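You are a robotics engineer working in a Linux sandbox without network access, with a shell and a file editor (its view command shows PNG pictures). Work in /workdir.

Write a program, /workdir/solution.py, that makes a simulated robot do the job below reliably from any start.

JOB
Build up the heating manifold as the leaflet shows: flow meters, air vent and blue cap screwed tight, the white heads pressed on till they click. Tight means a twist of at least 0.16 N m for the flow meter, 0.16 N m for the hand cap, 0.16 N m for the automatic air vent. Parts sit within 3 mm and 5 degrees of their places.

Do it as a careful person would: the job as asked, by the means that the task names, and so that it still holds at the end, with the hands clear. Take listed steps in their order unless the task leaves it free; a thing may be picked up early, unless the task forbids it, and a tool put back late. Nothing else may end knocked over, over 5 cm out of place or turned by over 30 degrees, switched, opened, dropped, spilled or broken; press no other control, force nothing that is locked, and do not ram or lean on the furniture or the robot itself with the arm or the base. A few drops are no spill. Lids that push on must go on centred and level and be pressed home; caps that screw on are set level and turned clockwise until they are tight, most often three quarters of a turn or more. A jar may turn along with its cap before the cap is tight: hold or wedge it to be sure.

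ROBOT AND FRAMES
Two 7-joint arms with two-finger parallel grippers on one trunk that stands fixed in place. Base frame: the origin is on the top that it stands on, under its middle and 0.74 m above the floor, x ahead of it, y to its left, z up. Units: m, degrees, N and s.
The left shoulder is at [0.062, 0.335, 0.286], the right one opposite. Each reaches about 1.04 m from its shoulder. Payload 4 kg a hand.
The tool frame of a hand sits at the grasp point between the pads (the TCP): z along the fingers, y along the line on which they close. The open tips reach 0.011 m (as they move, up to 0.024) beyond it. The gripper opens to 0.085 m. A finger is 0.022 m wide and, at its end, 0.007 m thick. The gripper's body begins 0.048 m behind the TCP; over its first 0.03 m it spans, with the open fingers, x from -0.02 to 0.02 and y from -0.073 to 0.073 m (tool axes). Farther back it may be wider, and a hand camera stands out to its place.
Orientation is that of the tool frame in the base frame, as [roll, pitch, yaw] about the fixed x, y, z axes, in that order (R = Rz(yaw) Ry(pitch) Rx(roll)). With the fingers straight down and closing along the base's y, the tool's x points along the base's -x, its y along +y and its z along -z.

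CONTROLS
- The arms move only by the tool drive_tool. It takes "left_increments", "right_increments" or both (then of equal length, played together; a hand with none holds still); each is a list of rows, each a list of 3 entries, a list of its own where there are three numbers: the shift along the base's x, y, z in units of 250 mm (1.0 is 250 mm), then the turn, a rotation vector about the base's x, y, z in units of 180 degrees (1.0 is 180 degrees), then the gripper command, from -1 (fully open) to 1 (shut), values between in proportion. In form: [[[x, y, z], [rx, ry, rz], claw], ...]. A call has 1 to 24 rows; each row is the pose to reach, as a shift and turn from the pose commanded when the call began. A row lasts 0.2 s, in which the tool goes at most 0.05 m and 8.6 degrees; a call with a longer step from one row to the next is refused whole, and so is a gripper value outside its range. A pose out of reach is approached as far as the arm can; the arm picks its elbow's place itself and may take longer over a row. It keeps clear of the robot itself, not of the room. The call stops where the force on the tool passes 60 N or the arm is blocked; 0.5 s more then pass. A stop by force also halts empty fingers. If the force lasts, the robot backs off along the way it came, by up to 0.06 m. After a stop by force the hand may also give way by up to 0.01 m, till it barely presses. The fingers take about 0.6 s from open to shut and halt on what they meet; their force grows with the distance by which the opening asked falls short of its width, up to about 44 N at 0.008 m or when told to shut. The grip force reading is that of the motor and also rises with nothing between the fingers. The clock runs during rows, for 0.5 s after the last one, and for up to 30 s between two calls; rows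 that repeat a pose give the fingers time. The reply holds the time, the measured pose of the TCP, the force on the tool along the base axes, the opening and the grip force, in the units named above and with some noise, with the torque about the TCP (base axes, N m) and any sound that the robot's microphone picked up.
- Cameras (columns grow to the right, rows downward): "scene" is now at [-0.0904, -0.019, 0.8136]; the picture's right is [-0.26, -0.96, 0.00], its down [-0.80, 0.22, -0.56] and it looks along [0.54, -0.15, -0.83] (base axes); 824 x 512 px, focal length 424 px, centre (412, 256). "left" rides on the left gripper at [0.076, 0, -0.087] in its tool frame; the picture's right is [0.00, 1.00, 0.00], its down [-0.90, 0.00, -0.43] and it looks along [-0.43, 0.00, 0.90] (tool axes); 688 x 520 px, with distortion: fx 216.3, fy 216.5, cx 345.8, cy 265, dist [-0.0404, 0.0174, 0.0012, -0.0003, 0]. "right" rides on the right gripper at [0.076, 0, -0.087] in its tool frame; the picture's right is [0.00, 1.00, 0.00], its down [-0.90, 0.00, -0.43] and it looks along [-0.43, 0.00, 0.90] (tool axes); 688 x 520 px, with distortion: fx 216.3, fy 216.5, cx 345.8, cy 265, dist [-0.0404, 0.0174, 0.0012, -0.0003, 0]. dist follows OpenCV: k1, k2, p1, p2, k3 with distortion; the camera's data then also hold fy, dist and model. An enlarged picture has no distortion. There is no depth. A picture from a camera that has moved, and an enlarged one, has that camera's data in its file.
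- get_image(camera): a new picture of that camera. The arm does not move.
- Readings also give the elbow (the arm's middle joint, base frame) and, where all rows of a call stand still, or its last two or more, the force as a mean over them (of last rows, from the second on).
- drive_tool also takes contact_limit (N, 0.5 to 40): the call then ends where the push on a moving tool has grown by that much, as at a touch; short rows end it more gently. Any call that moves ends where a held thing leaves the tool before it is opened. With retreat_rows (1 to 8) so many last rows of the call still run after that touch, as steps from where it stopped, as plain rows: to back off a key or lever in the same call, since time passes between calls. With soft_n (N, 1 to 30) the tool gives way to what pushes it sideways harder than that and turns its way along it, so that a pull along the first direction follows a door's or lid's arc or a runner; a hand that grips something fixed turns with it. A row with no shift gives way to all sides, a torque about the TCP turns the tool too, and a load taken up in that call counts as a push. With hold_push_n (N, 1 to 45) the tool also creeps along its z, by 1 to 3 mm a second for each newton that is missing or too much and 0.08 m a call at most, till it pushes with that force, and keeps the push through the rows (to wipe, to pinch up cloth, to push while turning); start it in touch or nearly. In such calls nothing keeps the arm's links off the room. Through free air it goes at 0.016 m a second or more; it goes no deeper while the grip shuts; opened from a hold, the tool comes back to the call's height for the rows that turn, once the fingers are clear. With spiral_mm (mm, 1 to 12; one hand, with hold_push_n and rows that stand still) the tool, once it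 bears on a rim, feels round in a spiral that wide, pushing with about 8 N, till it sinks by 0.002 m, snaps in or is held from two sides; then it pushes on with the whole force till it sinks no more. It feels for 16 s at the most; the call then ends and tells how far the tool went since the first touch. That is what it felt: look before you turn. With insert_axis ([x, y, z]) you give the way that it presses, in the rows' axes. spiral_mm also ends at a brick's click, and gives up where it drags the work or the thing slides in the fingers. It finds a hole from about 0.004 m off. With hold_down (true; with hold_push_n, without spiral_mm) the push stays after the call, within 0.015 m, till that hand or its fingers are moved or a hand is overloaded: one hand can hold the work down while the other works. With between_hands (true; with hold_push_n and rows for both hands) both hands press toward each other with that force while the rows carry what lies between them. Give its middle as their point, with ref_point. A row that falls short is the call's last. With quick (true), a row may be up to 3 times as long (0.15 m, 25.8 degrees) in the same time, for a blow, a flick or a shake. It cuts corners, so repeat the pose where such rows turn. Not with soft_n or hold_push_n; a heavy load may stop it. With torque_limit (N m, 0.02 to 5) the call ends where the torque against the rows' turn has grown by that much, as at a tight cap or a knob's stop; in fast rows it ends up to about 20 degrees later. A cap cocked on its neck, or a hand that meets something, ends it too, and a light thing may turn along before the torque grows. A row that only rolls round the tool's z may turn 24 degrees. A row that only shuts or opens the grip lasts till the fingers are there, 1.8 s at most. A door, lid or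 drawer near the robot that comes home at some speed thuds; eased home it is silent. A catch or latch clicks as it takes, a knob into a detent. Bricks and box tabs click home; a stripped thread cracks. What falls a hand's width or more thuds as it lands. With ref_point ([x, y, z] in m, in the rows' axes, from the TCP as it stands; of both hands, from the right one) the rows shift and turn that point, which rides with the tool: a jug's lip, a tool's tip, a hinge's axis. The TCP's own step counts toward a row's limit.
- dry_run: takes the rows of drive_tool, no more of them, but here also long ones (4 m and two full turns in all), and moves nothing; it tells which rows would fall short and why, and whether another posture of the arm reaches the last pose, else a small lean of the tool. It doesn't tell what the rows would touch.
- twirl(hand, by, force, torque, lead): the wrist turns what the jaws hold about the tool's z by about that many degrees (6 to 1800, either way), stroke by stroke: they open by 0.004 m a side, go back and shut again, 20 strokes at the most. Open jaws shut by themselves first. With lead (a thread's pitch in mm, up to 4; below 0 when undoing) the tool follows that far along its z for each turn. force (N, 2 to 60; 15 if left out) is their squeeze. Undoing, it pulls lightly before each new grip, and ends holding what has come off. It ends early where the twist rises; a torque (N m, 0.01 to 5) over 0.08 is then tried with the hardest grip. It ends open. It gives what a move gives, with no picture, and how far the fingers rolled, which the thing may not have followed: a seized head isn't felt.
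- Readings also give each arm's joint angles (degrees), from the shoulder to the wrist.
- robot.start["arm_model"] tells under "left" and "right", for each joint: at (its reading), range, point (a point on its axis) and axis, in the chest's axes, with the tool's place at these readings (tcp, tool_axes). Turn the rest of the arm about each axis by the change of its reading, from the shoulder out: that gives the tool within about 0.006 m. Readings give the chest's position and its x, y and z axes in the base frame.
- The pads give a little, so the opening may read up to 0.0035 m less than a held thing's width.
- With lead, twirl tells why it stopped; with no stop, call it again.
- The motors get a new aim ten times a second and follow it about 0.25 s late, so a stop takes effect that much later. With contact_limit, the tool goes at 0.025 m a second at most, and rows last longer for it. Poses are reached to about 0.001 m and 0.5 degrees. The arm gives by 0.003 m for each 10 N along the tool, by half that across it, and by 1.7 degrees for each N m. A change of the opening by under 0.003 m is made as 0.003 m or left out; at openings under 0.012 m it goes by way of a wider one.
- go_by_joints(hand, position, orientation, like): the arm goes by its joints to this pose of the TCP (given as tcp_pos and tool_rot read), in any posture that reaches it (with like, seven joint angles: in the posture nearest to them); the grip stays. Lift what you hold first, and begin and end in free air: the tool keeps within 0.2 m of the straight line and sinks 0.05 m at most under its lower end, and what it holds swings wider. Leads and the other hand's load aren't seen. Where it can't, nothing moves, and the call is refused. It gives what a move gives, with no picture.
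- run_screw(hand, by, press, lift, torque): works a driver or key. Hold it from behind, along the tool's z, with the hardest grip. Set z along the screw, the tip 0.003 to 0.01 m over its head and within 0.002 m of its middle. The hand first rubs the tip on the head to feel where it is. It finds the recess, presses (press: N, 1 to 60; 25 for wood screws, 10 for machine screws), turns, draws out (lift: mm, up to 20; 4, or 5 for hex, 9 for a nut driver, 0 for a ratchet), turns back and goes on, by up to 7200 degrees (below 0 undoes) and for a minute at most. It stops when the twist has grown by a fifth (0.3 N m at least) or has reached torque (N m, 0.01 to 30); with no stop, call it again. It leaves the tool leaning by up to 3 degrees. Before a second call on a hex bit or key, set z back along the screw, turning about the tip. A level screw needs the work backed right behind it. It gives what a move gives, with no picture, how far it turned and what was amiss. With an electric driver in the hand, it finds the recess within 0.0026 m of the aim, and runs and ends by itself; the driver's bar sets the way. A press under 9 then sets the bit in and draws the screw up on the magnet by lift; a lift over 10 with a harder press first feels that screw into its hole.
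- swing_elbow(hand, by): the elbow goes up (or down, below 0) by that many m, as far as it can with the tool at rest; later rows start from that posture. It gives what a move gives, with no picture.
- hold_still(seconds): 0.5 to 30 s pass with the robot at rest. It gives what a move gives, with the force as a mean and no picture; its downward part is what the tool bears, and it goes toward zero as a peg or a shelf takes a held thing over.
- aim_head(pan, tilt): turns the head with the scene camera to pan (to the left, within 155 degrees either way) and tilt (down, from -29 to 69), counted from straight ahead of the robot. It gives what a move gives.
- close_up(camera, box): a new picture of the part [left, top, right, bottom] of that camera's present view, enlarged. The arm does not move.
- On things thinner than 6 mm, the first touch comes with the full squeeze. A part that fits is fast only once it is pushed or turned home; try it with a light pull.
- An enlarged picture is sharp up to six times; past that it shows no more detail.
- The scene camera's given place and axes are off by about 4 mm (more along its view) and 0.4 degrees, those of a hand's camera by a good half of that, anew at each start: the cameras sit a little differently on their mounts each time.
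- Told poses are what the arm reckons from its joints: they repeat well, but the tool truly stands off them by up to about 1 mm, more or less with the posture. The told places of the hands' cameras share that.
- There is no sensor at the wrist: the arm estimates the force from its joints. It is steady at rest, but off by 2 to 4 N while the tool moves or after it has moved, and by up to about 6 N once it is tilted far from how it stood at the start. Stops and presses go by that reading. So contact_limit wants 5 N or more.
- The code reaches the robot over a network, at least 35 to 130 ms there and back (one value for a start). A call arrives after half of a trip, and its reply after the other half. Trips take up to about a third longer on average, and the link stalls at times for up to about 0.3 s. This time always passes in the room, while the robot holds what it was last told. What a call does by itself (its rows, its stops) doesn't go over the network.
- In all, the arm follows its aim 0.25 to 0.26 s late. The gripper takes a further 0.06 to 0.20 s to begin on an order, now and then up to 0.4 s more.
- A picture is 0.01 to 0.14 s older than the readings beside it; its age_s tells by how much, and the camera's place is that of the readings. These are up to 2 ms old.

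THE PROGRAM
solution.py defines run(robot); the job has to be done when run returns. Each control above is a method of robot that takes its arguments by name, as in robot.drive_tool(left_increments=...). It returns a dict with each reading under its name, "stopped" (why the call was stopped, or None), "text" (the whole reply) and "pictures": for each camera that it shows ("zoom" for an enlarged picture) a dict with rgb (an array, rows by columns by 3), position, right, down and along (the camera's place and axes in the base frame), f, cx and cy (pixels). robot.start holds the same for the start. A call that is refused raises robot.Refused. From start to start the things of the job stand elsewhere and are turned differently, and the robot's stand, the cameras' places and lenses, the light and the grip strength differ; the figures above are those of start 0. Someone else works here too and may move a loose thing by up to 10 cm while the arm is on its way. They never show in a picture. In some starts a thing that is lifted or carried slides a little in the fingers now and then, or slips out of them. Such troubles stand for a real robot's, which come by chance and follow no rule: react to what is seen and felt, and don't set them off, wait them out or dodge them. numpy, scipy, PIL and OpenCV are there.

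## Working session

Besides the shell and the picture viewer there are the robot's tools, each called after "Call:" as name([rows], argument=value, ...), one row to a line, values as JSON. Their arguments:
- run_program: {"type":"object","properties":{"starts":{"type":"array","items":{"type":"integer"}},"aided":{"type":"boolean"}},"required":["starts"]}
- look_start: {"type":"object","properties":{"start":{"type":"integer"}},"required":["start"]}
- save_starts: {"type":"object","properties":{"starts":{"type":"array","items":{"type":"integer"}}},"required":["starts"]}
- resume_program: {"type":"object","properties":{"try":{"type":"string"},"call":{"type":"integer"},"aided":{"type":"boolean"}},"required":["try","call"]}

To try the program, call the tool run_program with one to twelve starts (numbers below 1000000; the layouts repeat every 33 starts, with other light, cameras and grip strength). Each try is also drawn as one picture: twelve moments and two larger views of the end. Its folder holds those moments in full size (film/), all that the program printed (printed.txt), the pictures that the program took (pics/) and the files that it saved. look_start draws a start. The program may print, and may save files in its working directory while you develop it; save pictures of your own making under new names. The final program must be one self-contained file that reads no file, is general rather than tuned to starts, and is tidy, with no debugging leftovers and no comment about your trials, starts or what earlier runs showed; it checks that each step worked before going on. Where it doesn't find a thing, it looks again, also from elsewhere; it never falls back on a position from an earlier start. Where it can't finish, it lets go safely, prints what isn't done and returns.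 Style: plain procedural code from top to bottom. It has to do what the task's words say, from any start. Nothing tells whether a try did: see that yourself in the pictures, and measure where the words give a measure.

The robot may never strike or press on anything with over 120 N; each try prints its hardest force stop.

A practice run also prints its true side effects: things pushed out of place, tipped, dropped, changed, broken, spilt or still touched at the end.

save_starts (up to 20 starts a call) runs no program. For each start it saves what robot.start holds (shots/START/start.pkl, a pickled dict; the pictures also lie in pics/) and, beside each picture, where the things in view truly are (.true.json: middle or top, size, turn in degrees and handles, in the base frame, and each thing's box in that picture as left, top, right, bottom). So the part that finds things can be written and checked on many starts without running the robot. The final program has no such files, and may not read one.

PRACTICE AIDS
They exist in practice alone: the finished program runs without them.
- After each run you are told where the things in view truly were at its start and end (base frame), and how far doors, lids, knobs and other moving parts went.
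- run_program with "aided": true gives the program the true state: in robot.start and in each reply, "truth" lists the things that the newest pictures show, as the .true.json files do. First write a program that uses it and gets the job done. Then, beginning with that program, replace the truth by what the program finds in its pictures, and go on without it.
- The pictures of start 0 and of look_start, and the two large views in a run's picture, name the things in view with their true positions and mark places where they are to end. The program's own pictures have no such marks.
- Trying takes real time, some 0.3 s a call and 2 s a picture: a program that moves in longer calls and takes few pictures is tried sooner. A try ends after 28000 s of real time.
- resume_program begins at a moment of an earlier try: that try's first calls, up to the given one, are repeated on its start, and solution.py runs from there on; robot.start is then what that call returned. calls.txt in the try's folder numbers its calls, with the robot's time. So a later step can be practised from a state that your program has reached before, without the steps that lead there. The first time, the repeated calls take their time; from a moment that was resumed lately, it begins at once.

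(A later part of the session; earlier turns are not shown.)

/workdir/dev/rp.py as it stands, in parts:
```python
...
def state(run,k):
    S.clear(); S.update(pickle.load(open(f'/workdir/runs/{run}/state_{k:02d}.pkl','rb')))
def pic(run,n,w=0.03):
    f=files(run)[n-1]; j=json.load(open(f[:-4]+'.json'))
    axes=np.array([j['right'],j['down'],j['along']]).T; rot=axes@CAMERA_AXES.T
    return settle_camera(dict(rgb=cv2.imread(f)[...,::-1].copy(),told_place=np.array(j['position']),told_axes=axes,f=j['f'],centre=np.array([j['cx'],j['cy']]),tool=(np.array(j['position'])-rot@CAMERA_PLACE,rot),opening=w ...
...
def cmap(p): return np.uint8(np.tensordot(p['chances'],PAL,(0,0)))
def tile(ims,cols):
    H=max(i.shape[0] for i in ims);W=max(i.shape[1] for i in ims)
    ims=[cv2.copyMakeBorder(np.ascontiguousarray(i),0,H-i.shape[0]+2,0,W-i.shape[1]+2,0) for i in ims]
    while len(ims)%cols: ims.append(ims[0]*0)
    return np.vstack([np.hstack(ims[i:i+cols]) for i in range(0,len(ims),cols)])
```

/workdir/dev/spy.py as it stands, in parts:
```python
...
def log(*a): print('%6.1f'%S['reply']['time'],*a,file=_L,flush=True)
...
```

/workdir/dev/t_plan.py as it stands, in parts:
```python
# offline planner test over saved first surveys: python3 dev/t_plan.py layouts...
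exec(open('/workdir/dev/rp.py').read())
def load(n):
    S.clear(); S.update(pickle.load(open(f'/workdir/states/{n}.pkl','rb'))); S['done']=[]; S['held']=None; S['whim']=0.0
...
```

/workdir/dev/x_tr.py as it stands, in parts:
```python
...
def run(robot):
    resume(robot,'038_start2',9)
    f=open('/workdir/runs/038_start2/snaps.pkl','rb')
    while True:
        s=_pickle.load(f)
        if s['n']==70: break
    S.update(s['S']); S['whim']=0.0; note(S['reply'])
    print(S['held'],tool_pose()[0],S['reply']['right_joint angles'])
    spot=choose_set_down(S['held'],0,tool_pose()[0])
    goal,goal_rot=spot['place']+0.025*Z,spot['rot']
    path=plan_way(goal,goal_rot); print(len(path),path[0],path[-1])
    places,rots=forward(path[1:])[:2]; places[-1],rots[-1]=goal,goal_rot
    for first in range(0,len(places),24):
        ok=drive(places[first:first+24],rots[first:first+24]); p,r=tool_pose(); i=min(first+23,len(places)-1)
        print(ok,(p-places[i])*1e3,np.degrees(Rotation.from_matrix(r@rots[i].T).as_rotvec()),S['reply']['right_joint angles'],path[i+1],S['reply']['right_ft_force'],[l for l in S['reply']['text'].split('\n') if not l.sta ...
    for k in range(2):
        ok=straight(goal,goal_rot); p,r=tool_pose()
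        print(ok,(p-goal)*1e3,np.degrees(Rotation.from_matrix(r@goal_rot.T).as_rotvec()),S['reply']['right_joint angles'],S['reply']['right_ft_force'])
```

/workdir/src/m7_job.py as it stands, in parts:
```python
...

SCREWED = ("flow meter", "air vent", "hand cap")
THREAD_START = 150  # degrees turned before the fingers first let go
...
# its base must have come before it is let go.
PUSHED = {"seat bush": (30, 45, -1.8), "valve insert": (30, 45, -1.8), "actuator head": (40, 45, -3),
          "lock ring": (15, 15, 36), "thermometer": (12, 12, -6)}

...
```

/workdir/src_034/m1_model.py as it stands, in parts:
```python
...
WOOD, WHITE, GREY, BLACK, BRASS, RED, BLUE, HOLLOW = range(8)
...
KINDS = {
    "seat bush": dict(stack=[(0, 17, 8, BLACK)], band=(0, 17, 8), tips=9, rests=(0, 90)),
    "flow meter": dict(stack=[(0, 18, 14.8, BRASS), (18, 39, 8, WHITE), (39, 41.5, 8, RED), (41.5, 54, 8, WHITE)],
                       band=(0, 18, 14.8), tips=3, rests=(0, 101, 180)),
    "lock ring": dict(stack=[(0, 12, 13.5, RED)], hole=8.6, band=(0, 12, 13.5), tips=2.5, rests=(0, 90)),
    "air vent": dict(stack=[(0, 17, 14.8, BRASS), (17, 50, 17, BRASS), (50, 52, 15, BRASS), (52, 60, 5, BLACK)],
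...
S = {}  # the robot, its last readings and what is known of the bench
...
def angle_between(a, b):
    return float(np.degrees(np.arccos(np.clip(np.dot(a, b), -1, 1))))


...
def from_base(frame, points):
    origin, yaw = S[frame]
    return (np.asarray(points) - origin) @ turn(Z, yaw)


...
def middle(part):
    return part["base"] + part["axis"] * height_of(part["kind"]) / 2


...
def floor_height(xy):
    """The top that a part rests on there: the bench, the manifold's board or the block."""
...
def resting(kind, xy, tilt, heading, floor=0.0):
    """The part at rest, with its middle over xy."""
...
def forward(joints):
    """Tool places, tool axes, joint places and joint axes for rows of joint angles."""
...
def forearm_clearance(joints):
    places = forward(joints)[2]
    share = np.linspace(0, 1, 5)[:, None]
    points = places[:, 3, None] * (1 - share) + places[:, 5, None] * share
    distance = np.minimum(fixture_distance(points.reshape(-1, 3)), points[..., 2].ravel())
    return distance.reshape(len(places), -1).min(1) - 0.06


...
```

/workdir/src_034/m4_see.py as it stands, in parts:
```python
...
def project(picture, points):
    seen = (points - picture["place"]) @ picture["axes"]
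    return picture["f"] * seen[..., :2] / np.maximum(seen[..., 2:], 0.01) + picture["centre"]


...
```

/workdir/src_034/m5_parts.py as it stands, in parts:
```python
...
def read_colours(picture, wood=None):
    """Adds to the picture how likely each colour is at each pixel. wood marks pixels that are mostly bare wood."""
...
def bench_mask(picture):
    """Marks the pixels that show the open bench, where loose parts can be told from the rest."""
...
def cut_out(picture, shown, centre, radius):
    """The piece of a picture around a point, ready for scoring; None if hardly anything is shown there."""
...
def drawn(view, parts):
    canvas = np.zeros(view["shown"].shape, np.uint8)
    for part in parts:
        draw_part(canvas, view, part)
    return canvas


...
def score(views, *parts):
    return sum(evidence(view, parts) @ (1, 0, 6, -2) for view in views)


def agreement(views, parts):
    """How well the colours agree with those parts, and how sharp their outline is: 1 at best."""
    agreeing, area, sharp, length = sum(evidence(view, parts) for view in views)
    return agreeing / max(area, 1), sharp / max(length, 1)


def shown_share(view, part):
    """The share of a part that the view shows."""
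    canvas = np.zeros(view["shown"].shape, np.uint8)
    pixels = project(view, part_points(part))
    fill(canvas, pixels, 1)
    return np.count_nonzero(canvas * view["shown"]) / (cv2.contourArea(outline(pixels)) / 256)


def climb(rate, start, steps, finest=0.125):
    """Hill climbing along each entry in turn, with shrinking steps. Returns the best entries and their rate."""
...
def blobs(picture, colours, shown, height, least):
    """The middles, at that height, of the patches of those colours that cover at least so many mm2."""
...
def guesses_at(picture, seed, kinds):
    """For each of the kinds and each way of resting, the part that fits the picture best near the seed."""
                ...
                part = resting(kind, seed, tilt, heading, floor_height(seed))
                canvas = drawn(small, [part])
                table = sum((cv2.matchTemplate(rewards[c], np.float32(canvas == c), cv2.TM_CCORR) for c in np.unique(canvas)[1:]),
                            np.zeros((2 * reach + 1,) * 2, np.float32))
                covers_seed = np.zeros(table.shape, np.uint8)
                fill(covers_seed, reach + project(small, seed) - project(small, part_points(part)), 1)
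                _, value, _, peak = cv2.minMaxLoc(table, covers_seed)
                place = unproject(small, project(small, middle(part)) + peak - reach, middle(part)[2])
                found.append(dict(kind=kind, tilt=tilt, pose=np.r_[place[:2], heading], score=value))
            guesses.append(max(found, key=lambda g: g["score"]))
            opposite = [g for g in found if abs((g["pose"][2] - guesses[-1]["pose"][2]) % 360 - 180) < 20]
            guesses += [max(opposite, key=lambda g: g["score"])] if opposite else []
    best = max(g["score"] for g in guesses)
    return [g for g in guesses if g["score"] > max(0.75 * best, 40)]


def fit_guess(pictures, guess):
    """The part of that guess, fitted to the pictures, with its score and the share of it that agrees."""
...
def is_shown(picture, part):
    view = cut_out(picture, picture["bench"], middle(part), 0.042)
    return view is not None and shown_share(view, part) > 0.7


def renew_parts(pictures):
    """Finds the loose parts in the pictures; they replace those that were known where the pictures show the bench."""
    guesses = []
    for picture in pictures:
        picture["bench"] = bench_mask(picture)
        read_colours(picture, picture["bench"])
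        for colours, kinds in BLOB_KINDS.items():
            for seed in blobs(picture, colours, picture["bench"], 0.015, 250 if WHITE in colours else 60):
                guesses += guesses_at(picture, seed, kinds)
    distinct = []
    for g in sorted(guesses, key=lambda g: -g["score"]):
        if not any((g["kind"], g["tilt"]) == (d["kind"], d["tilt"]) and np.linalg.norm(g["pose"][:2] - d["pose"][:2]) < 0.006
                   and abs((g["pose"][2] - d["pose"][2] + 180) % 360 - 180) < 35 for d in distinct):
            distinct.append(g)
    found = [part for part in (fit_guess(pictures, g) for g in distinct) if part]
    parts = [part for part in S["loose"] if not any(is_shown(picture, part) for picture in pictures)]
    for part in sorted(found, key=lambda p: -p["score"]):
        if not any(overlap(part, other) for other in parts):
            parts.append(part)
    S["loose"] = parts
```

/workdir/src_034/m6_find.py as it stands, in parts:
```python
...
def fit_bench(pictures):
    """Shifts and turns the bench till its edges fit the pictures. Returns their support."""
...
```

View /tmp/m.png

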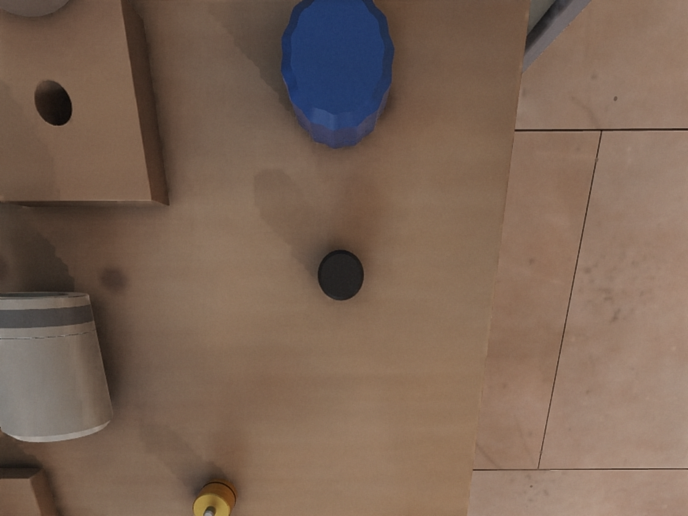

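```bash
cd /workdir && cat >> dev/rp.py <<'EOF'
def snaps(run):
    f=open(f'/workdir/runs/{run}/snaps.pkl','rb'); out=[]
    while True:
        try: out.append(pickle.load(f))
        except EOFError: return out
def at(run,n):
    state(run,0); s=snaps(run)[n-1]; S.update(s['S']); p=pic(run,n,s['opening']); return p
EOF
cat > /tmp/a.py <<'EOF'
exec(open('/workdir/dev/rp.py').read())
run='038_start2'
p=at(run,20)
p['bench']=bench_mask(p); read_colours(p,p['bench'])
head=[q for q in S['loose'] if q['kind']=='actuator head' and q['base'][0]>0.6][0]
view=cut_out(p,p['bench'],middle(head),0.042); print(shown_share(view,head),agreement([view],[head]))
seeds=blobs(p,(WHITE,GREY),p['bench'],0.015,250); print(seeds)
for s in seeds:
    for g in guesses_at(p,s,['actuator head','thermometer']): print(g,fit_guess([p],g))
cv2.imwrite('/tmp/m.png',cmap(p))
prev=None
for s in snaps(run):
    c=[t['centre'] for t in s['S']['truth'] if t['name']=='hand cap']
    if c and c!=prev: print(s['n'],s['by'][-4:-2],c); prev=c
EOF
python3 /tmp/a.py
```

```text
0.851918363529398 (np.float64(0.7776765461056373), np.float64(0.4861251457630553))
[[ 0.74 -0.41  0.01]
 [ 0.65 -0.32  0.01]]
{'kind': 'thermometer', 'tilt': 90, 'pose': array([  0.75,  -0.41, 105.  ]), 'score': 124.89459991455078} None
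{'kind': 'thermometer', 'tilt': 90, 'pose': array([  0.75,  -0.4 , 270.  ]), 'score': 115.51864624023438} None
{'kind': 'actuator head', 'tilt': 90, 'pose': array([  0.65,  -0.32, 180.  ]), 'score': 1677.0582275390625} None
{'kind': 'actuator head', 'tilt': 90, 'pose': array([ 0.65, -0.32,  0.  ]), 'score': 1548.37060546875} None
```

```bash
cd /workdir && cat >> /tmp/a.py <<'EOF'
for g in guesses_at(p,seeds[1],['actuator head']):
    part=resting('actuator head',g['pose'],90,g['pose'][2],floor_height(g['pose']))
    v=cut_out(p,p['bench'],middle(part),0.042); print(floor_height(g['pose']),shown_share(v,part),agreement([v],[part]))
    posed=lambda pose: resting('actuator head',pose,90,pose[2],0)
    pose,val=climb(lambda pose: score([v], posed(pose)), g["pose"], [0.0016, 0.0016, 6], 0.06); print(pose*[1e3,1e3,1],val,agreement([v],[posed(pose)]))
print(middle(head)*1e3,head['axis'])
c=drawn(view,[head]); e=np.abs(view['edges'])
cv2.imwrite('/tmp/m.png',cv2.resize(tile([np.uint8(PAL[c.clip(0,6)]),cv2.cvtColor(np.uint8(e*255),cv2.COLOR_GRAY2BGR),cv2.cvtColor(np.uint8(view['shown']*255),cv2.COLOR_GRAY2BGR)],3),None,fx=1.5,fy=1.5))
import collections
q=collections.defaultdict(list)
import re
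for f in glob.glob('/workdir/runs/03[148]_start*/log.txt'):
    for m in re.finditer(r'-> (\w+)@.*? t(\d+) q([\d.]+) s([\d.]+)',open(f).read()): q[m[1],m[2]].append((float(m[3]),float(m[4])))
for k,v in sorted(q.items()): print(k,len(v),np.min(v,0),np.median(v,0))
EOF
python3 /tmp/a.py | tail -22
```

```text
{'kind': 'thermometer', 'tilt': 90, 'pose': array([  0.75,  -0.41, 105.  ]), 'score': 124.89459991455078} None
{'kind': 'thermometer', 'tilt': 90, 'pose': array([  0.75,  -0.4 , 270.  ]), 'score': 115.51864624023438} None
{'kind': 'actuator head', 'tilt': 90, 'pose': array([  0.65,  -0.32, 180.  ]), 'score': 1677.0582275390625} None
{'kind': 'actuator head', 'tilt': 90, 'pose': array([ 0.65, -0.32,  0.  ]), 'score': 1548.37060546875} None
0.0 0.7943278213223804 (np.float64(0.8175436782308249), np.float64(0.10452131349918657))
[ 650.41 -316.37  177.75] 1591.8108276466246 (np.float64(0.9074082410012717), np.float64(0.2921831618062808))
0.0 0.7224442410762512 (np.float64(0.8245191786252091), np.float64(0.16288181055959908))
[ 651.13 -315.53   -6.  ] 1424.4710999923834 (np.float64(0.8414683954612147), np.float64(0.23569233853878566))
[ 650.07 -321.14   19.  ] [-1.    0.03  0.  ]
('bush', '0') 69 [0.77 0.73] [0.9  0.84]
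('cap', '0') 20 [0.91 0.63] [0.92 0.71]
('head', '0') 35 [0.95 0.69] [1.   0.77]
('head', '180') 1 [1.01 0.81] [1.01 0.81]
('head', '90') 54 [0.93 0.66] [1.   0.75]
('insert', '0') 58 [0.92 0.82] [0.94 0.85]
('meter', '0') 53 [0.92 0.75] [0.95 0.78]
('meter', '101') 96 [0.74 0.53] [0.93 0.68]
('ring', '0') 69 [0.98 0.84] [1.   0.86]
('thermometer', '0') 23 [0.95 0.5 ] [1.01 0.59]
('thermometer', '50') 1 [0.83 0.65] [0.83 0.65]
('vent', '0') 17 [0.91 0.63] [0.93 0.71]
('vent', '90') 24 [0.84 0.52] [0.91 0.58]
```

View /tmp/m.png

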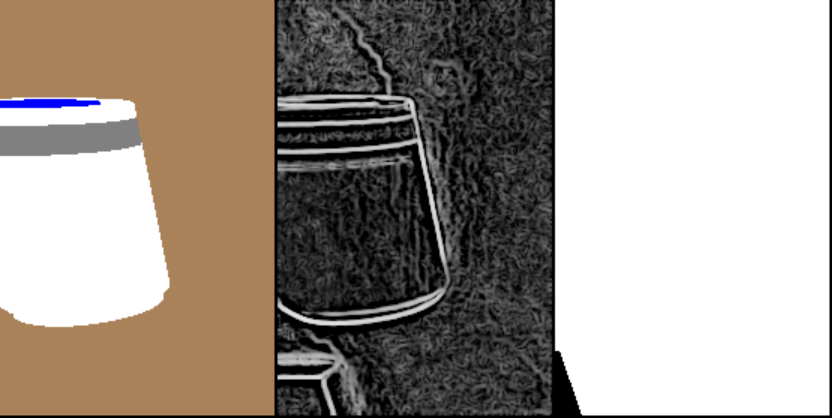

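```bash
cd /workdir && sed -n '19,30p' runs/038_start2/log.txt | cut -c1-170; cat > /tmp/a.py <<'EOF'
exec(open('/workdir/dev/rp.py').read())
run='038_start2'; sn=snaps(run)
for n in range(19,72):
    state(run,0); S.update(sn[n-1]['S']); p=pic(run,n,sn[n-1]['opening'])
    px=project(p,np.array([[0.75,-0.433,0.014]]))[0]
    if 0<px[0]<688 and 0<px[1]<516:
        p['bench']=bench_mask(p); read_colours(p,p['bench']); print(n,sn[n-1]['by'][-5:-2],blobs(p,(BLUE,),p['bench'],0.02,60)*1e3)
EOF
python3 /tmp/a.py; cat src/m6_find.py
```

```text
 127.1 == ('seat bush', 'red', 2) call 56
 128.2 port red 2 origin [ 467.9 -219.5    0. ] truth-est [ 0.1 -0.4  0. ]
 131.9 look bush@[-119.   58.] t0 -> bush@[-120.   58.] t0 q0.91 s0.84 truth-est [ 0.1 -1.2  0.5] tilt 0/0 pic 20
 131.9 grip then None w 16 cost 0.0 margin 17.7 gap 7 lean 0 call 60
 134.7    #63 drive contact=12 [ 680.4 -430.5   33.1] F [-1.1, -0.5, 1.1] w 0.0299  
 141.4 picked True w 0.0157
 144.4 over port True in hand truth-est [-0.1  0.  -0.4] tilt 0/0 pic 22
 144.4    #68 drive contact=7 [ 469.1 -180.   135.7] F [0.4, 1.5, -1.1] w 0.0157 touch 
 147.6    #69 drive hold_pu=30 [ 469.1 -179.7  130.2] F [-8.4, -4.9, 30.2] w 0.0157  
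 149.8 pushed in False True base-port [ 0.7 -0.1 -8.8]
 156.5    #76 drive contact=7 [ 467.9 -179.8  138. ] F [-2.2, 1.2, 3.6] w 0.0 touch 
 158.7    #77 drive contact=7 [ 468.4 -179.3  138.1] F [-1.5, 0.1, 1.9] w 0.0 touch 
20 ['fetch', 'look_closely', 'snap_points'] [[ 733.98 -429.51   20.  ]]


# ---------------------------------------------------------------- the manifold, the camera's mount and the bench

BORES = [(bar, number) for bar in BAR_Y for number in (1, 2, 3)]
BORE_RADIUS, BORE_EDGE_DEPTH = 0.00865, 0.002


def bore_edge(picture, centre):
    """Pixels on the edge of the dark bore that is expected near that point, or None."""
    red = cv2.GaussianBlur(picture["rgb"][..., 0].astype(np.float32), (0, 0), 1.0)
    t = np.radians(np.arange(0, 360, 10))[:, None]
    outward = np.cos(t) * X + np.sin(t) * Y
    shifts = np.array([(x, y, 0) for x in range(-9, 10) for y in range(-9, 10)]) * MM
    inner, outer = (sample(red, project(picture, centre + shifts[:, None] + r * outward)) for r in (0.0068, 0.0105))
    centre = centre + shifts[np.argmax(np.mean(np.log(outer + 10) - np.log(inner + 10), 1))]
    radii = np.arange(6.5, 10.6, 0.05) * MM
    pixels = project(picture, centre + radii[:, None] * outward[:, None])
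    if pixels.min() < 1 or (pixels > np.array(red.shape[::-1]) - 2).any():
        return None
    profile = sample(red, pixels)
    if np.median(profile[:, -1]) < 1.8 * np.median(profile[:, 0]):
        return None
    return pixels[np.arange(len(t)), np.gradient(profile, axis=1).argmax(1)]


def fit_mount(pictures):
    """Fits the camera's mount and the manifold's pose to the bores in the pictures. Returns the misfit."""
    origin, yaw = S["manifold"]
    edges = [(picture, bore, bore_edge(picture, port(*bore) - BORE_EDGE_DEPTH * Z)) for picture in pictures for bore in BORES]
    edges = [edge for edge in edges if edge[2] is not None]
    if len(edges) < 15:
        return np.inf

    def misfit(x):
        S["mount"], S["manifold"] = x[:6], (origin + [x[6] * MM, x[7] * MM, 0], yaw + x[8])
        for picture in pictures:
            settle_camera(picture)
        errors = []
        for picture, bore, pixels in edges:
            centre = port(*bore) - BORE_EDGE_DEPTH * Z
            errors.append((np.linalg.norm(unproject(picture, pixels, centre[2]) - centre, axis=1) - BORE_RADIUS) / MM - x[9])
        return np.concatenate(errors + [x[3:6] * 0.8] * 4)  # the mount is turned by a fraction of a degree at most

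    fit = least_squares(misfit, np.r_[S["mount"], 0, 0, 0, 0], loss="soft_l1", f_scale=0.15)
    return np.median(np.abs(misfit(fit.x))) * MM


def port_parts(bar, number):
    """A port and what has been fitted on it, from the bottom up."""
    own = make_part("small port" if (bar, number) == ("blue", 4) else "port", port(bar, number))
    return [own] + [part for part in fitted_parts() if np.linalg.norm((part["base"] - own["base"])[:2]) < 0.01]


def handle(bar):
    return make_part(bar + " handle", to_base("manifold", [-0.099, BAR_Y[bar], PORT_TOP[bar] - 0.008]), to_base("manifold", Y) - S["manifold"][0])


def manifold_groups():
    return [[handle(bar)] for bar in BAR_Y] + [port_parts(bar, number) for bar in BAR_Y for number in (1, 2, 3, 4)]


def free_of_hand(picture):
    """Marks the pixels that neither the fingers nor the part in them hide."""
    canvas = np.uint8(hand_mask(picture))
    if S["held"]:
        part = in_base(S["held"], *picture["tool"])
        fill_hull(canvas, picture, middle(part) + 1.3 * (part_points(part) - middle(part)), 1)
    return canvas == 0


def fit_manifold(picture, steps, finest):
    """Shifts and turns the manifold till its handles and ports fit the picture. Returns their median agreement."""
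    shown, (origin, yaw) = free_of_hand(picture), S["manifold"]
    views = [cut_out(picture, shown, middle(group[-1]), 0.04) for group in manifold_groups()]

    def rate(change):
        S["manifold"] = (origin + [change[0], change[1], 0], yaw + change[2])
        return sum(score([view], *group) for view, group in zip(views, manifold_groups()) if view)

    rate(climb(rate, np.zeros(3), steps, finest)[0])
    shares = [np.mean(agreement([view], group)) for view, group in zip(views, manifold_groups())
              if view and shown_share(view, group[-1]) > 0.5]
    return np.median(shares) if len(shares) > 2 else 0.0


def find_manifold(picture):
    """Tries each pair of a red and a blue patch as the valve handles. True if the manifold was found."""
    shown = free_of_hand(picture)
    read_colours(picture, shown)
    known, best = S["manifold"], (0.35, None)
    for red in blobs(picture, (RED,), shown, PORT_TOP["red"] - 0.005, 200):
        for blue in blobs(picture, (BLUE,), shown, PORT_TOP["blue"] - 0.005, 200):
            x, y, _ = red - blue
            if abs(np.hypot(x, y) - (BAR_Y["red"] - BAR_Y["blue"])) < 0.012:
                yaw = np.degrees(np.arctan2(-x, y))
                S["manifold"] = ((red + blue) / 2 * [1, 1, 0] + turn(Z, yaw) @ X * 0.099, yaw)
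                best = max(best, (fit_manifold(picture, [0.003, 0.003, 1.5], 0.2), S["manifold"]), key=lambda b: b[0])
    S["manifold"] = best[1] or known
    return best[1] is not None


def centre_on_port(picture, bar, number, maybe=None):
    """Shifts the manifold till that port, with what is on it, fits a picture from straight above. True if it does.

    maybe is a kind of part that may stand on it as well.
    """
    origin, yaw = S["manifold"]
    view = cut_out(picture, free_of_hand(picture), port(bar, number), 0.034)

    def shifted(change, extra):
        S["manifold"] = (origin + [change[0], change[1], 0], yaw)
        return port_parts(bar, number) + [make_part(kind, port(bar, number) + max(SEAT[kind], -3) * MM * Z) for kind in extra]

    fits = [(*climb(lambda change: score([view], *shifted(change, extra)), np.zeros(2), [0.0016, 0.0016], 0.06), extra)
            for extra in ([], [maybe])[:1 + bool(maybe)]]
    change, _, extra = max(fits, key=lambda fit: fit[1])
    return agreement([view], shifted(change, extra))[1] > 0.35


# Straight edges in the bench's frame, in mm.
BENCH_EDGES = [
    ((-643, 0, 0), (-643, 450, 0)), ((0, 0, 0), (0, 450, 0)),  # front and back
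    ((-643, 0, 0), (0, 0, 0)), ((-536, 361, 75), (-118, 361, 75)),  # right side, foot of the leaflet
    ((-97.5, 119, 18), (-97.5, 169, 18)), ((-47.5, 119, 18), (-47.5, 169, 18)),  # the block
    ((-97.5, 119, 18), (-47.5, 119, 18)), ((-97.5, 169, 18), (-47.5, 169, 18)),
]


def edge_support(picture, edges, origins, yaw):
    """For each origin of the bench, how many points of those edges lie on sharp edges of the picture."""
    total = np.zeros(len(origins))
    for ends in edges:
        points = np.linspace(*ends, 12 + int(np.linalg.norm(np.subtract(*ends)) / 15)) * MM
        pixels = project(picture, origins[:, None] + points @ turn(Z, yaw).T)
        tangent = np.gradient(pixels @ [1, 1j], axis=1)
        total -= np.sum((sample(picture["edges"], pixels) * np.exp(-2j * np.angle(tangent))).real, 1)
    return total


def fit_bench(pictures):
    """Shifts and turns the bench till its edges fit the pictures. Returns their support."""
    origin, yaw = S["bench"]
    for picture in pictures:
        read_edges(picture)
    change, support = climb(lambda c: sum(edge_support(p, BENCH_EDGES, origin + [[c[0], c[1], 0]], yaw + c[2])[0] for p in pictures),
                            np.zeros(3), [0.003, 0.003, 0.4], 0.1)
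    S["bench"] = (origin + [change[0], change[1], 0], yaw + change[2])
    return support


def read_edges(picture):
    edges = sharp_edges(shades_of(picture), 1.0) * ~hand_mask(picture)
    picture["edges"] = np.pad(gaussian_filter(edges, 0.8)[1:-1, 1:-1], 1)


def find_bench(picture):
    """Looks for the bench's edges around the manifold. True if they were found."""
    read_edges(picture)
    found = []
    for yaw in S["manifold"][1] + np.arange(-20, 20, 0.5):
        x, y = turn(Z, yaw)[:, :2].T
        origins = S["manifold"][0] - 0.26 * y + np.arange(0.18, 0.48, 0.0015)[:, None] * x
        origins = origins[edge_support(picture, BENCH_EDGES[:2], origins, yaw).argmax()] + np.arange(-0.04, 0.15, 0.0015)[:, None] * y
        support = edge_support(picture, BENCH_EDGES, origins, yaw)
        found.append((support.max(), origins[support.argmax()], yaw))
    S["bench"] = max(found, key=lambda f: f[0])[1:]
    return fit_bench([picture]) > 50
```

```bash
cd /workdir && grep -E " set |grip then|==" runs/038_start2/log.txt | sed -n 1,40p | cut -c1-100 | paste -sd'|' | sed 's/  */ /g; s/grip then//g; s/call [0-9]*//g' | cut -c1-2000; ls runs/038_start2/film
```

```text
 55.8 == ('seat bush', 'red', 1) | 92.3  None w 16 cost 0.0 margin 9.9 gap 7 lean 0 | 127.1 == ('seat bush', 'red', 2) | 131.9  None w 16 cost 0.0 margin 17.7 gap 7 lean 0 | 163.8 == ('seat bush', 'red', 3) | 168.9  None w 16 cost 0.8 margin 12.3 gap 7 lean 0 | 201.8 == ('flow meter', 'red', 1) | 207.0  101 w 30 cost 6.7 margin 14.3 gap 7 lean 9 | 225.4 set meter@[-353. 45.] t101| 226.9  0 w 30 cost 6.5 margin 11.4 gap 7 lean 41 | 251.6 set meter@[-248. 45.] t0| 256.6  None w 30 cost 0.0 margin 12.6 gap 7 lean 0 | 385.0 == ('flow meter', 'red', 2) | 390.5  101 w 30 cost 7.7 margin 10.7 gap 7 lean 11 | 411.3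 set meter@[-383. 90.] t101| 413.7  0 w 30 cost 6.5 margin 11.4 gap 7 lean 41 | 435.1 set meter@[-383. 90.] t0| 438.2  None w 30 cost 0.5 margin 12.6 gap 7 lean 0 | 568.3 == ('flow meter', 'red', 3) | 573.1  101 w 30 cost 7.6 margin 11.9 gap 7 lean 29 | 594.4 set meter@[-368. 45.] t101| 597.0  0 w 30 cost 6.5 margin 11.4 gap 7 lean 41 | 623.9 set meter@[-248. 45.] t0| 629.0  None w 30 cost 0.0 margin 12.6 gap 7 lean 0 | 757.2 == ('lock ring', 'red', 1) | 762.1  None w 27 cost 1.2 margin 9.5 gap 7 lean 0 | 797.4 == ('lock ring', 'red', 2) | 804.1  0 w 27 cost 5.7 margin 11.2 gap 7 lean 30 | 823.2 set ring@[-383. 90.] t0| 826.1  None w 27 cost 0.6 margin 11.9 gap 7 lean 0 | 859.2 == ('lock ring', 'red', 3) | 865.0  0 w 27 cost 6.4 margin 11.2 gap 7 lean 30 | 883.0 set ring@[-383. 90.] t0| 885.9  None w 27 cost 0.6 margin 11.9 gap 7 lean 0 | 919.5 == ('air vent', 'red', 4) | 923.9  0 w 34 cost 6.7 margin 8.6 gap 7 lean 23 |1024.0 set vent@[-143. 75.] t0|1030.3  None w 34 cost 0.2 margin 31.7 gap 7 lean 0 |1164.3 == ('valve insert', 'blue', 1) |1170.2  None w 16 cost 0.0 margin 17.7 gap 7 lean 0 
00_0s.png
01_45s.png
02_111s.png
03_140s.png
04_200s.png
05_279s.png
06_455s.png
07_751s.png
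08_1038s.png
09_1240s.png
10_1488s.png
11_1706s.png
```

```bash
cd /workdir && python3 - <<'EOF'
import cv2,glob,numpy as np
fs=sorted(glob.glob('runs/038_start2/film/*.png'))[1:9]
ims=[cv2.imread(f) for f in fs]; print(ims[0].shape)
h,w=ims[0].shape[:2]
out=[]
for f,i in zip(fs,ims):
    c=cv2.resize(i[int(h*.22):int(h*.58),int(w*.42):int(w*.68)],None,fx=1.5,fy=1.5,interpolation=cv2.INTER_CUBIC)
    cv2.putText(c,f.split('_')[-1][:-4],(2,14),0,0.5,(0,255,255),1); out.append(c)
cv2.imwrite('/tmp/m.png',np.vstack([np.hstack(out[:4]),np.hstack(out[4:])]))
EOF
```

```text
(400, 640, 3)
```

View /tmp/m.png

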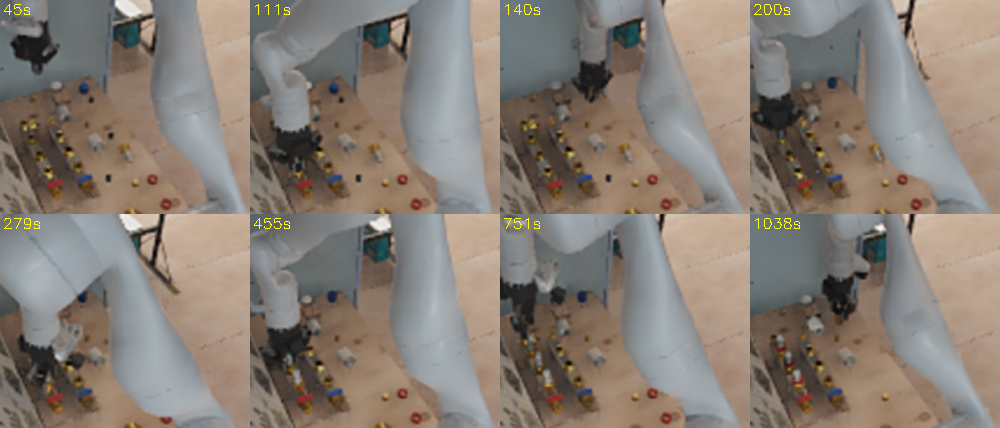

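```bash
cd /workdir && cat > /tmp/a.py <<'EOF'
exec(open('/workdir/dev/rp.py').read())
np.set_printoptions(precision=0)
for run,j in (('038_start10',[31.4, 73.8, 84.0, 56.5, 94.6, -101.9, -175.3]),('038_start6',[45.7, 64.3, 77.0, 66.8, 118.6, -89.0, -122.3])):
    state(run,16); p,r,pl,ax=forward(j); print(p*1e3,r[0][:,2]*100,'elbow',from_base('bench',pl[0,3])*1e3,'wrist',from_base('bench',pl[0,5])*1e3,forearm_clearance(np.array([j]))*1e3)
print(S['arm']['range'])
EOF
python3 /tmp/a.py; grep -B9 -A3 "1487.8 straighten" runs/038_start10/log.txt | cut -c1-220;  tail -14 runs/038_start6/log.txt | cut -c1-170; grep "16 of 17" runs/034*/log.txt | cut -c1-600
```

```text
[[ 686. -182.  113.]] [ -4.  25. -97.] elbow [-437.  261.  397.] wrist [-151.  130.  413.] [111.]
[[ 634. -158.  143.]] [   0.   -0. -100.] elbow [-516.  325.  463.] wrist [-216.  232.  452.] [165.]
[[-175.  175.]
 [-126.  126.]
 [-175.  175.]
 [   2.  145.]
 [-175.  175.]
 [-117.  117.]
 [-175.  175.]]
1465.3 pushed in False True base-port [ 0.1  0.5 -6.9]
1471.9    #536 drive contact=7 [ 460.  -159.3  146.3] F [-2.2, 0.0, 0.3] w 0.0 touch 
1474.5    #537 drive hold_pu=31.499999999999996 [ 459.4 -159.7  145.2] F [-11.1, -0.5, 32.8] w 0.0  
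1478.6 felt ('actuator head', 'blue', 1) [1.4 0.3]
1478.6 == ('actuator head', 'blue', 3) call 539
1479.7 port blue 3 origin [ 517. -119.    0.] truth-est [ 1. -1.  0.]
1482.6 look head@[-132.  253.] t90 -> head@[-133.  250.] t90 q1.01 s0.75 truth-est [ 1.5 -0.3  0. ] tilt 90/90 pic 107
1482.6 grip then 0 w 38 cost 6.3 margin 10.2 gap 7 lean 32 call 543
1482.6    #544 drive  [ 685.7 -182.2  113.5] F [-0.4, -0.1, -0.6] w 0.0525  ['right hand out of reach, approached as far as the arm can: row 14 (row 14: joint 7 at its end (1 is at the shoulder); short by 0.003 m and 8.0
1487.8 straighten [31.4, 73.8, 84.0, 56.5, 94.6, -101.9, -175.3]
1487.8    #545 drive  [ 685.6 -182.1  120.2] F [-0.6, -0.2, -1.4] w 0.0525  ['right hand out of reach, approached as far as the arm can: row 1 (row 1: joint 7 at its end (1 is at the shoulder); short by 0.031 m and 0.0 d
1489.3    #546 go_by  [ 499.7 -299.7  300.1] F [-0.3, 0.2, -1.4] w 0.0525  
1505.0    #549 drive contact=12 [ 718.3 -139.8   32.2] F [-0.7, 1.3, 0.4] w 0.0525  
1445.8 look thermometer@[-278.   51.] t50 -> thermometer@[-267.   58.] t0 q0.95 s0.70 truth-est [ 0.7 -0.   0.5] tilt 0/0 pic 103
1445.8 grip then None w 40 cost 0.0 margin 26.3 gap 7 lean 0 call 553
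1448.1    #556 drive contact=12 [ 582.2 -331.    38.8] F [-0.9, 0.7, 1.4] w 0.0545  
1454.3 picked True w 0.0393
1456.6 over port True in hand truth-est [0.4 0.4 0.3] tilt 0/0 pic 105
1456.6    #561 drive contact=7 [ 633.7 -158.   100.8] F [-1.0, -0.7, 4.8] w 0.0393  
1460.3    #562 drive hold_pu=12 [ 633.9 -158.   100.7] F [-3.3, -1.0, 11.2] w 0.0393  
1462.5 pushed in False True base-port [  0.2   0.2 -17.8]
1469.2    #569 drive contact=7 [ 634.  -157.6  117. ] F [-0.3, -0.2, 2.0] w 0.0 touch 
1472.0    #570 drive hold_pu=8.399999999999999 [ 634.1 -157.7  117. ] F [-1.9, -0.7, 8.0] w 0.0  
1476.0 felt ('thermometer', 'blue', 4) [-0.4 -0.4]
1476.0 straighten [45.7, 64.3, 77.0, 66.8, 118.6, -89.0, -122.3]
1477.3    #574 go_by  [ 500.  -300.1  299.7] F [1.3, -0.3, 0.6] w 0.0  
1487.8 end 17 cpu 76
runs/034_start11/log.txt:  57.6 survey 16 of 17 vent@[-290.   68.] t90; meter@[-358.  144.] t101; head@[-119.   78.] t90; head@[-109.  268.] t90; thermometer@[-206.   86.] t0; cap@[-225.   22.] t0; meter@[-601.  143.] t101; ring@[-520.   60.] t0; ring@[-543.  226.] t0; meter@[-579.  301.] t101; bush@[-327.   22.] t0; insert@[-65.  45.] t0; bush@[-426.  133.] t0; insert@[-103.  212.] t0; bush@[-517.  166.] t0; ring@[-506.  293.] t0
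```

```bash
cd /workdir && cat > /tmp/a.py <<'EOF'
exec(open('/workdir/dev/rp.py').read())
run='034_start11'; sn=snaps(run)
ns=[s['n'] for s in sn[:20] if 'survey' in s['by']]
state(run,0)
T={tuple(t['centre']) for s in sn[:20] for t in s['S']['truth'] if t['name']=='valve insert'}
miss=[np.array(t) for t in T if min(np.linalg.norm(middle(p)-t) for p in S['loose'])>0.01][0]; print(miss,from_base('bench',miss)*1e3)
ims=[]
for n in ns:
    p=pic(run,n,sn[n-1]['opening']); px=project(p,miss)
    if 0<px[0]<688 and 0<px[1]<516:
        p['bench']=bench_mask(p); read_colours(p,p['bench']); x,y=px.astype(int)
        part=resting('valve insert',miss,0,0); v=cut_out(p,p['bench'],middle(part),0.042)
        print(n,px,shown_share(v,part),agreement([v],[part]),[s*1e3 for s in blobs(p,(BRASS,),p['bench'],0.015,60) if np.linalg.norm(s-miss)<0.03])
        sl=np.s_[max(0,y-60):y+60,max(0,x-80):x+80]
        ims+= [p['rgb'][sl][...,::-1],(cmap(p)*np.where(p['bench'],1,0.5)[...,None]).astype(np.uint8)[sl]]
cv2.imwrite('/tmp/m.png',cv2.resize(tile(ims,4),None,fx=1.5,fy=1.5))
EOF
python3 /tmp/a.py
```

```text
[ 0.56 -0.27  0.01] [-288.67  118.27   11.  ]
8 [173.53 448.21] 1.0695274108377337 (np.float64(0.7610384447453412), np.float64(0.7185864688305188)) [array([ 562.47, -266.69,   15.  ])]
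9 [124.72 412.49] 1.0641617003735968 (np.float64(0.8067081505260953), np.float64(0.77180922627599)) [array([ 564.99, -266.76,   15.  ])]
12 [249.05 375.23] 1.0595098403019454 (np.float64(0.6758433069683459), np.float64(0.49440347145739216)) [array([ 563.49, -270.36,   15.  ])]
13 [323.25  93.43] 1.0522030371020714 (np.float64(0.7638540863595646), np.float64(0.542185362358699)) [array([ 561.55, -270.78,   15.  ])]
```

View /tmp/m.png

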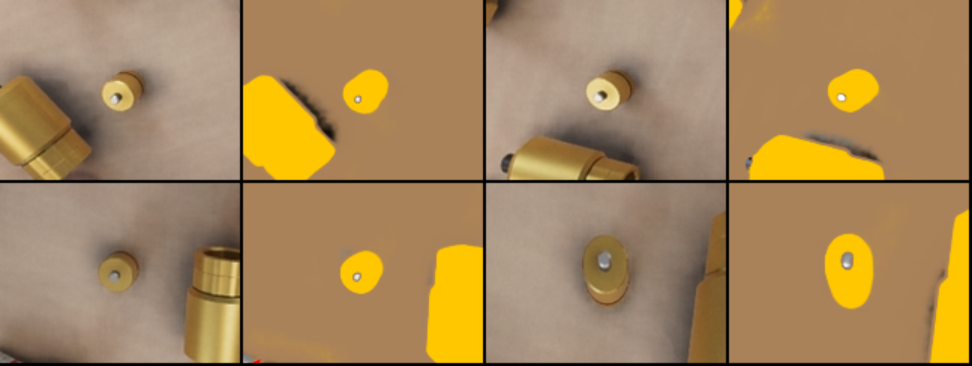

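```bash
cd /workdir && python3 - <<'EOF'
p='src/m5_parts.py'; s=open(p).read()
s=s.replace('''                found.append(dict(kind=kind, tilt=tilt, pose=np.r_[place[:2], heading], score=value))''',
'''                area = np.count_nonzero(canvas) / (view["scale"] * shrink) ** 2
                found.append(dict(kind=kind, tilt=tilt, pose=np.r_[place[:2], heading], score=value, is_filled=value > 0.5 * area))''')
s=s.replace('''    best = max(g["score"] for g in guesses)
''','''    best = max(guesses, key=lambda g: (g["is_filled"], g["score"]))["score"]
''')
s=s.replace('''def renew_parts(pictures):''','''def as_guess(part):
    tilt = min(KINDS[part["kind"]]["rests"], key=lambda rest: abs(rest - angle_between(part["axis"], Z)))
    return dict(kind=part["kind"], tilt=tilt, pose=np.r_[middle(part)[:2], np.degrees(np.arctan2(*part["axis"][1::-1]))])


def renew_parts(pictures):''')
s=s.replace('''    found = [part for part in (fit_guess(pictures, g) for g in distinct) if part]
    parts = [part for part in S["loose"] if not any(is_shown(picture, part) for picture in pictures)]
''','''    parts = [part for part in S["loose"] if not any(is_shown(picture, part) for picture in pictures)]
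    distinct += [as_guess(part) for part in S["loose"] if not any(part is kept for kept in parts)]
    found = [part for part in (fit_guess(pictures, g) for g in distinct) if part]
''')
open(p,'w').write(s)
EOF
cat > dev/t_renew.py <<'EOF'
# replays every survey and close look of the given runs; counts parts lost / invented against the truth
exec(open('/workdir/dev/rp.py').read())
NAME={'automatic air vent':'air vent','dial thermometer':'thermometer'}
for run in sys.argv[2:]:
    sn=snaps(run); state(run,0); arm=S['arm']; i=0; t0=time.time(); rep=[]
    while i<len(sn):
        s=sn[i]; k=8 if 'survey' in s['by'] else 1
        if 'survey' in s['by'] or ('look_closely' in s['by'] and sys.argv[1]=='all'):
            S.clear(); S.update(sn[i+k-1]['S'],arm=arm); before=len(S['loose'])
            ps=[pic(run,n+1,sn[n]['opening']) for n in range(i,i+k)]
            if k>1: fit_bench(ps)
            renew_parts(ps)
            want=17-len(S['done'])-bool(S['held'])
            T=[(NAME.get(t['name'],t['name']),np.array(t['centre'])) for n in range(i,i+k) for t in sn[n]['S']['truth']]
            bad=[(p['kind'],round(min(np.linalg.norm(middle(p)-c) for kk,c in T if kk==p['kind'])*1e3)) for p in S['loose'] if any(is_shown(q,p) for q in ps) and any(kk==p['kind'] and np.linalg.norm(middle(p)-c)<0.03 for kk,c in T)]
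            bad=[b for b in bad if b[1]>3]
            if (k>1 and len(S['loose'])!=want) or (k==1 and len(S['loose'])!=before+1) or bad: rep.append((s['n'],before,len(S['loose']),want,bad))
        i+=k
    print(run,'%.0fs'%(time.time()-t0),rep,flush=True)
EOF
(python3 dev/t_renew.py all 034_start11 038_start2 034_start14 034_start17 038_start13 038_start15 038_start6 > /tmp/r1.txt 2>&1 &) ; python3 dev/t_renew.py all 034_start3 034_start8 034_start9 038_start4 038_start5 038_start10 038_start12 > /tmp/r2.txt 2>&1; sleep 20; cat /tmp/r1.txt /tmp/r2.txt | cut -c1-400
```

```text
Still running in the background as job /tmp/bash_jobs.1000/03919051d24c (pid 9689).
```

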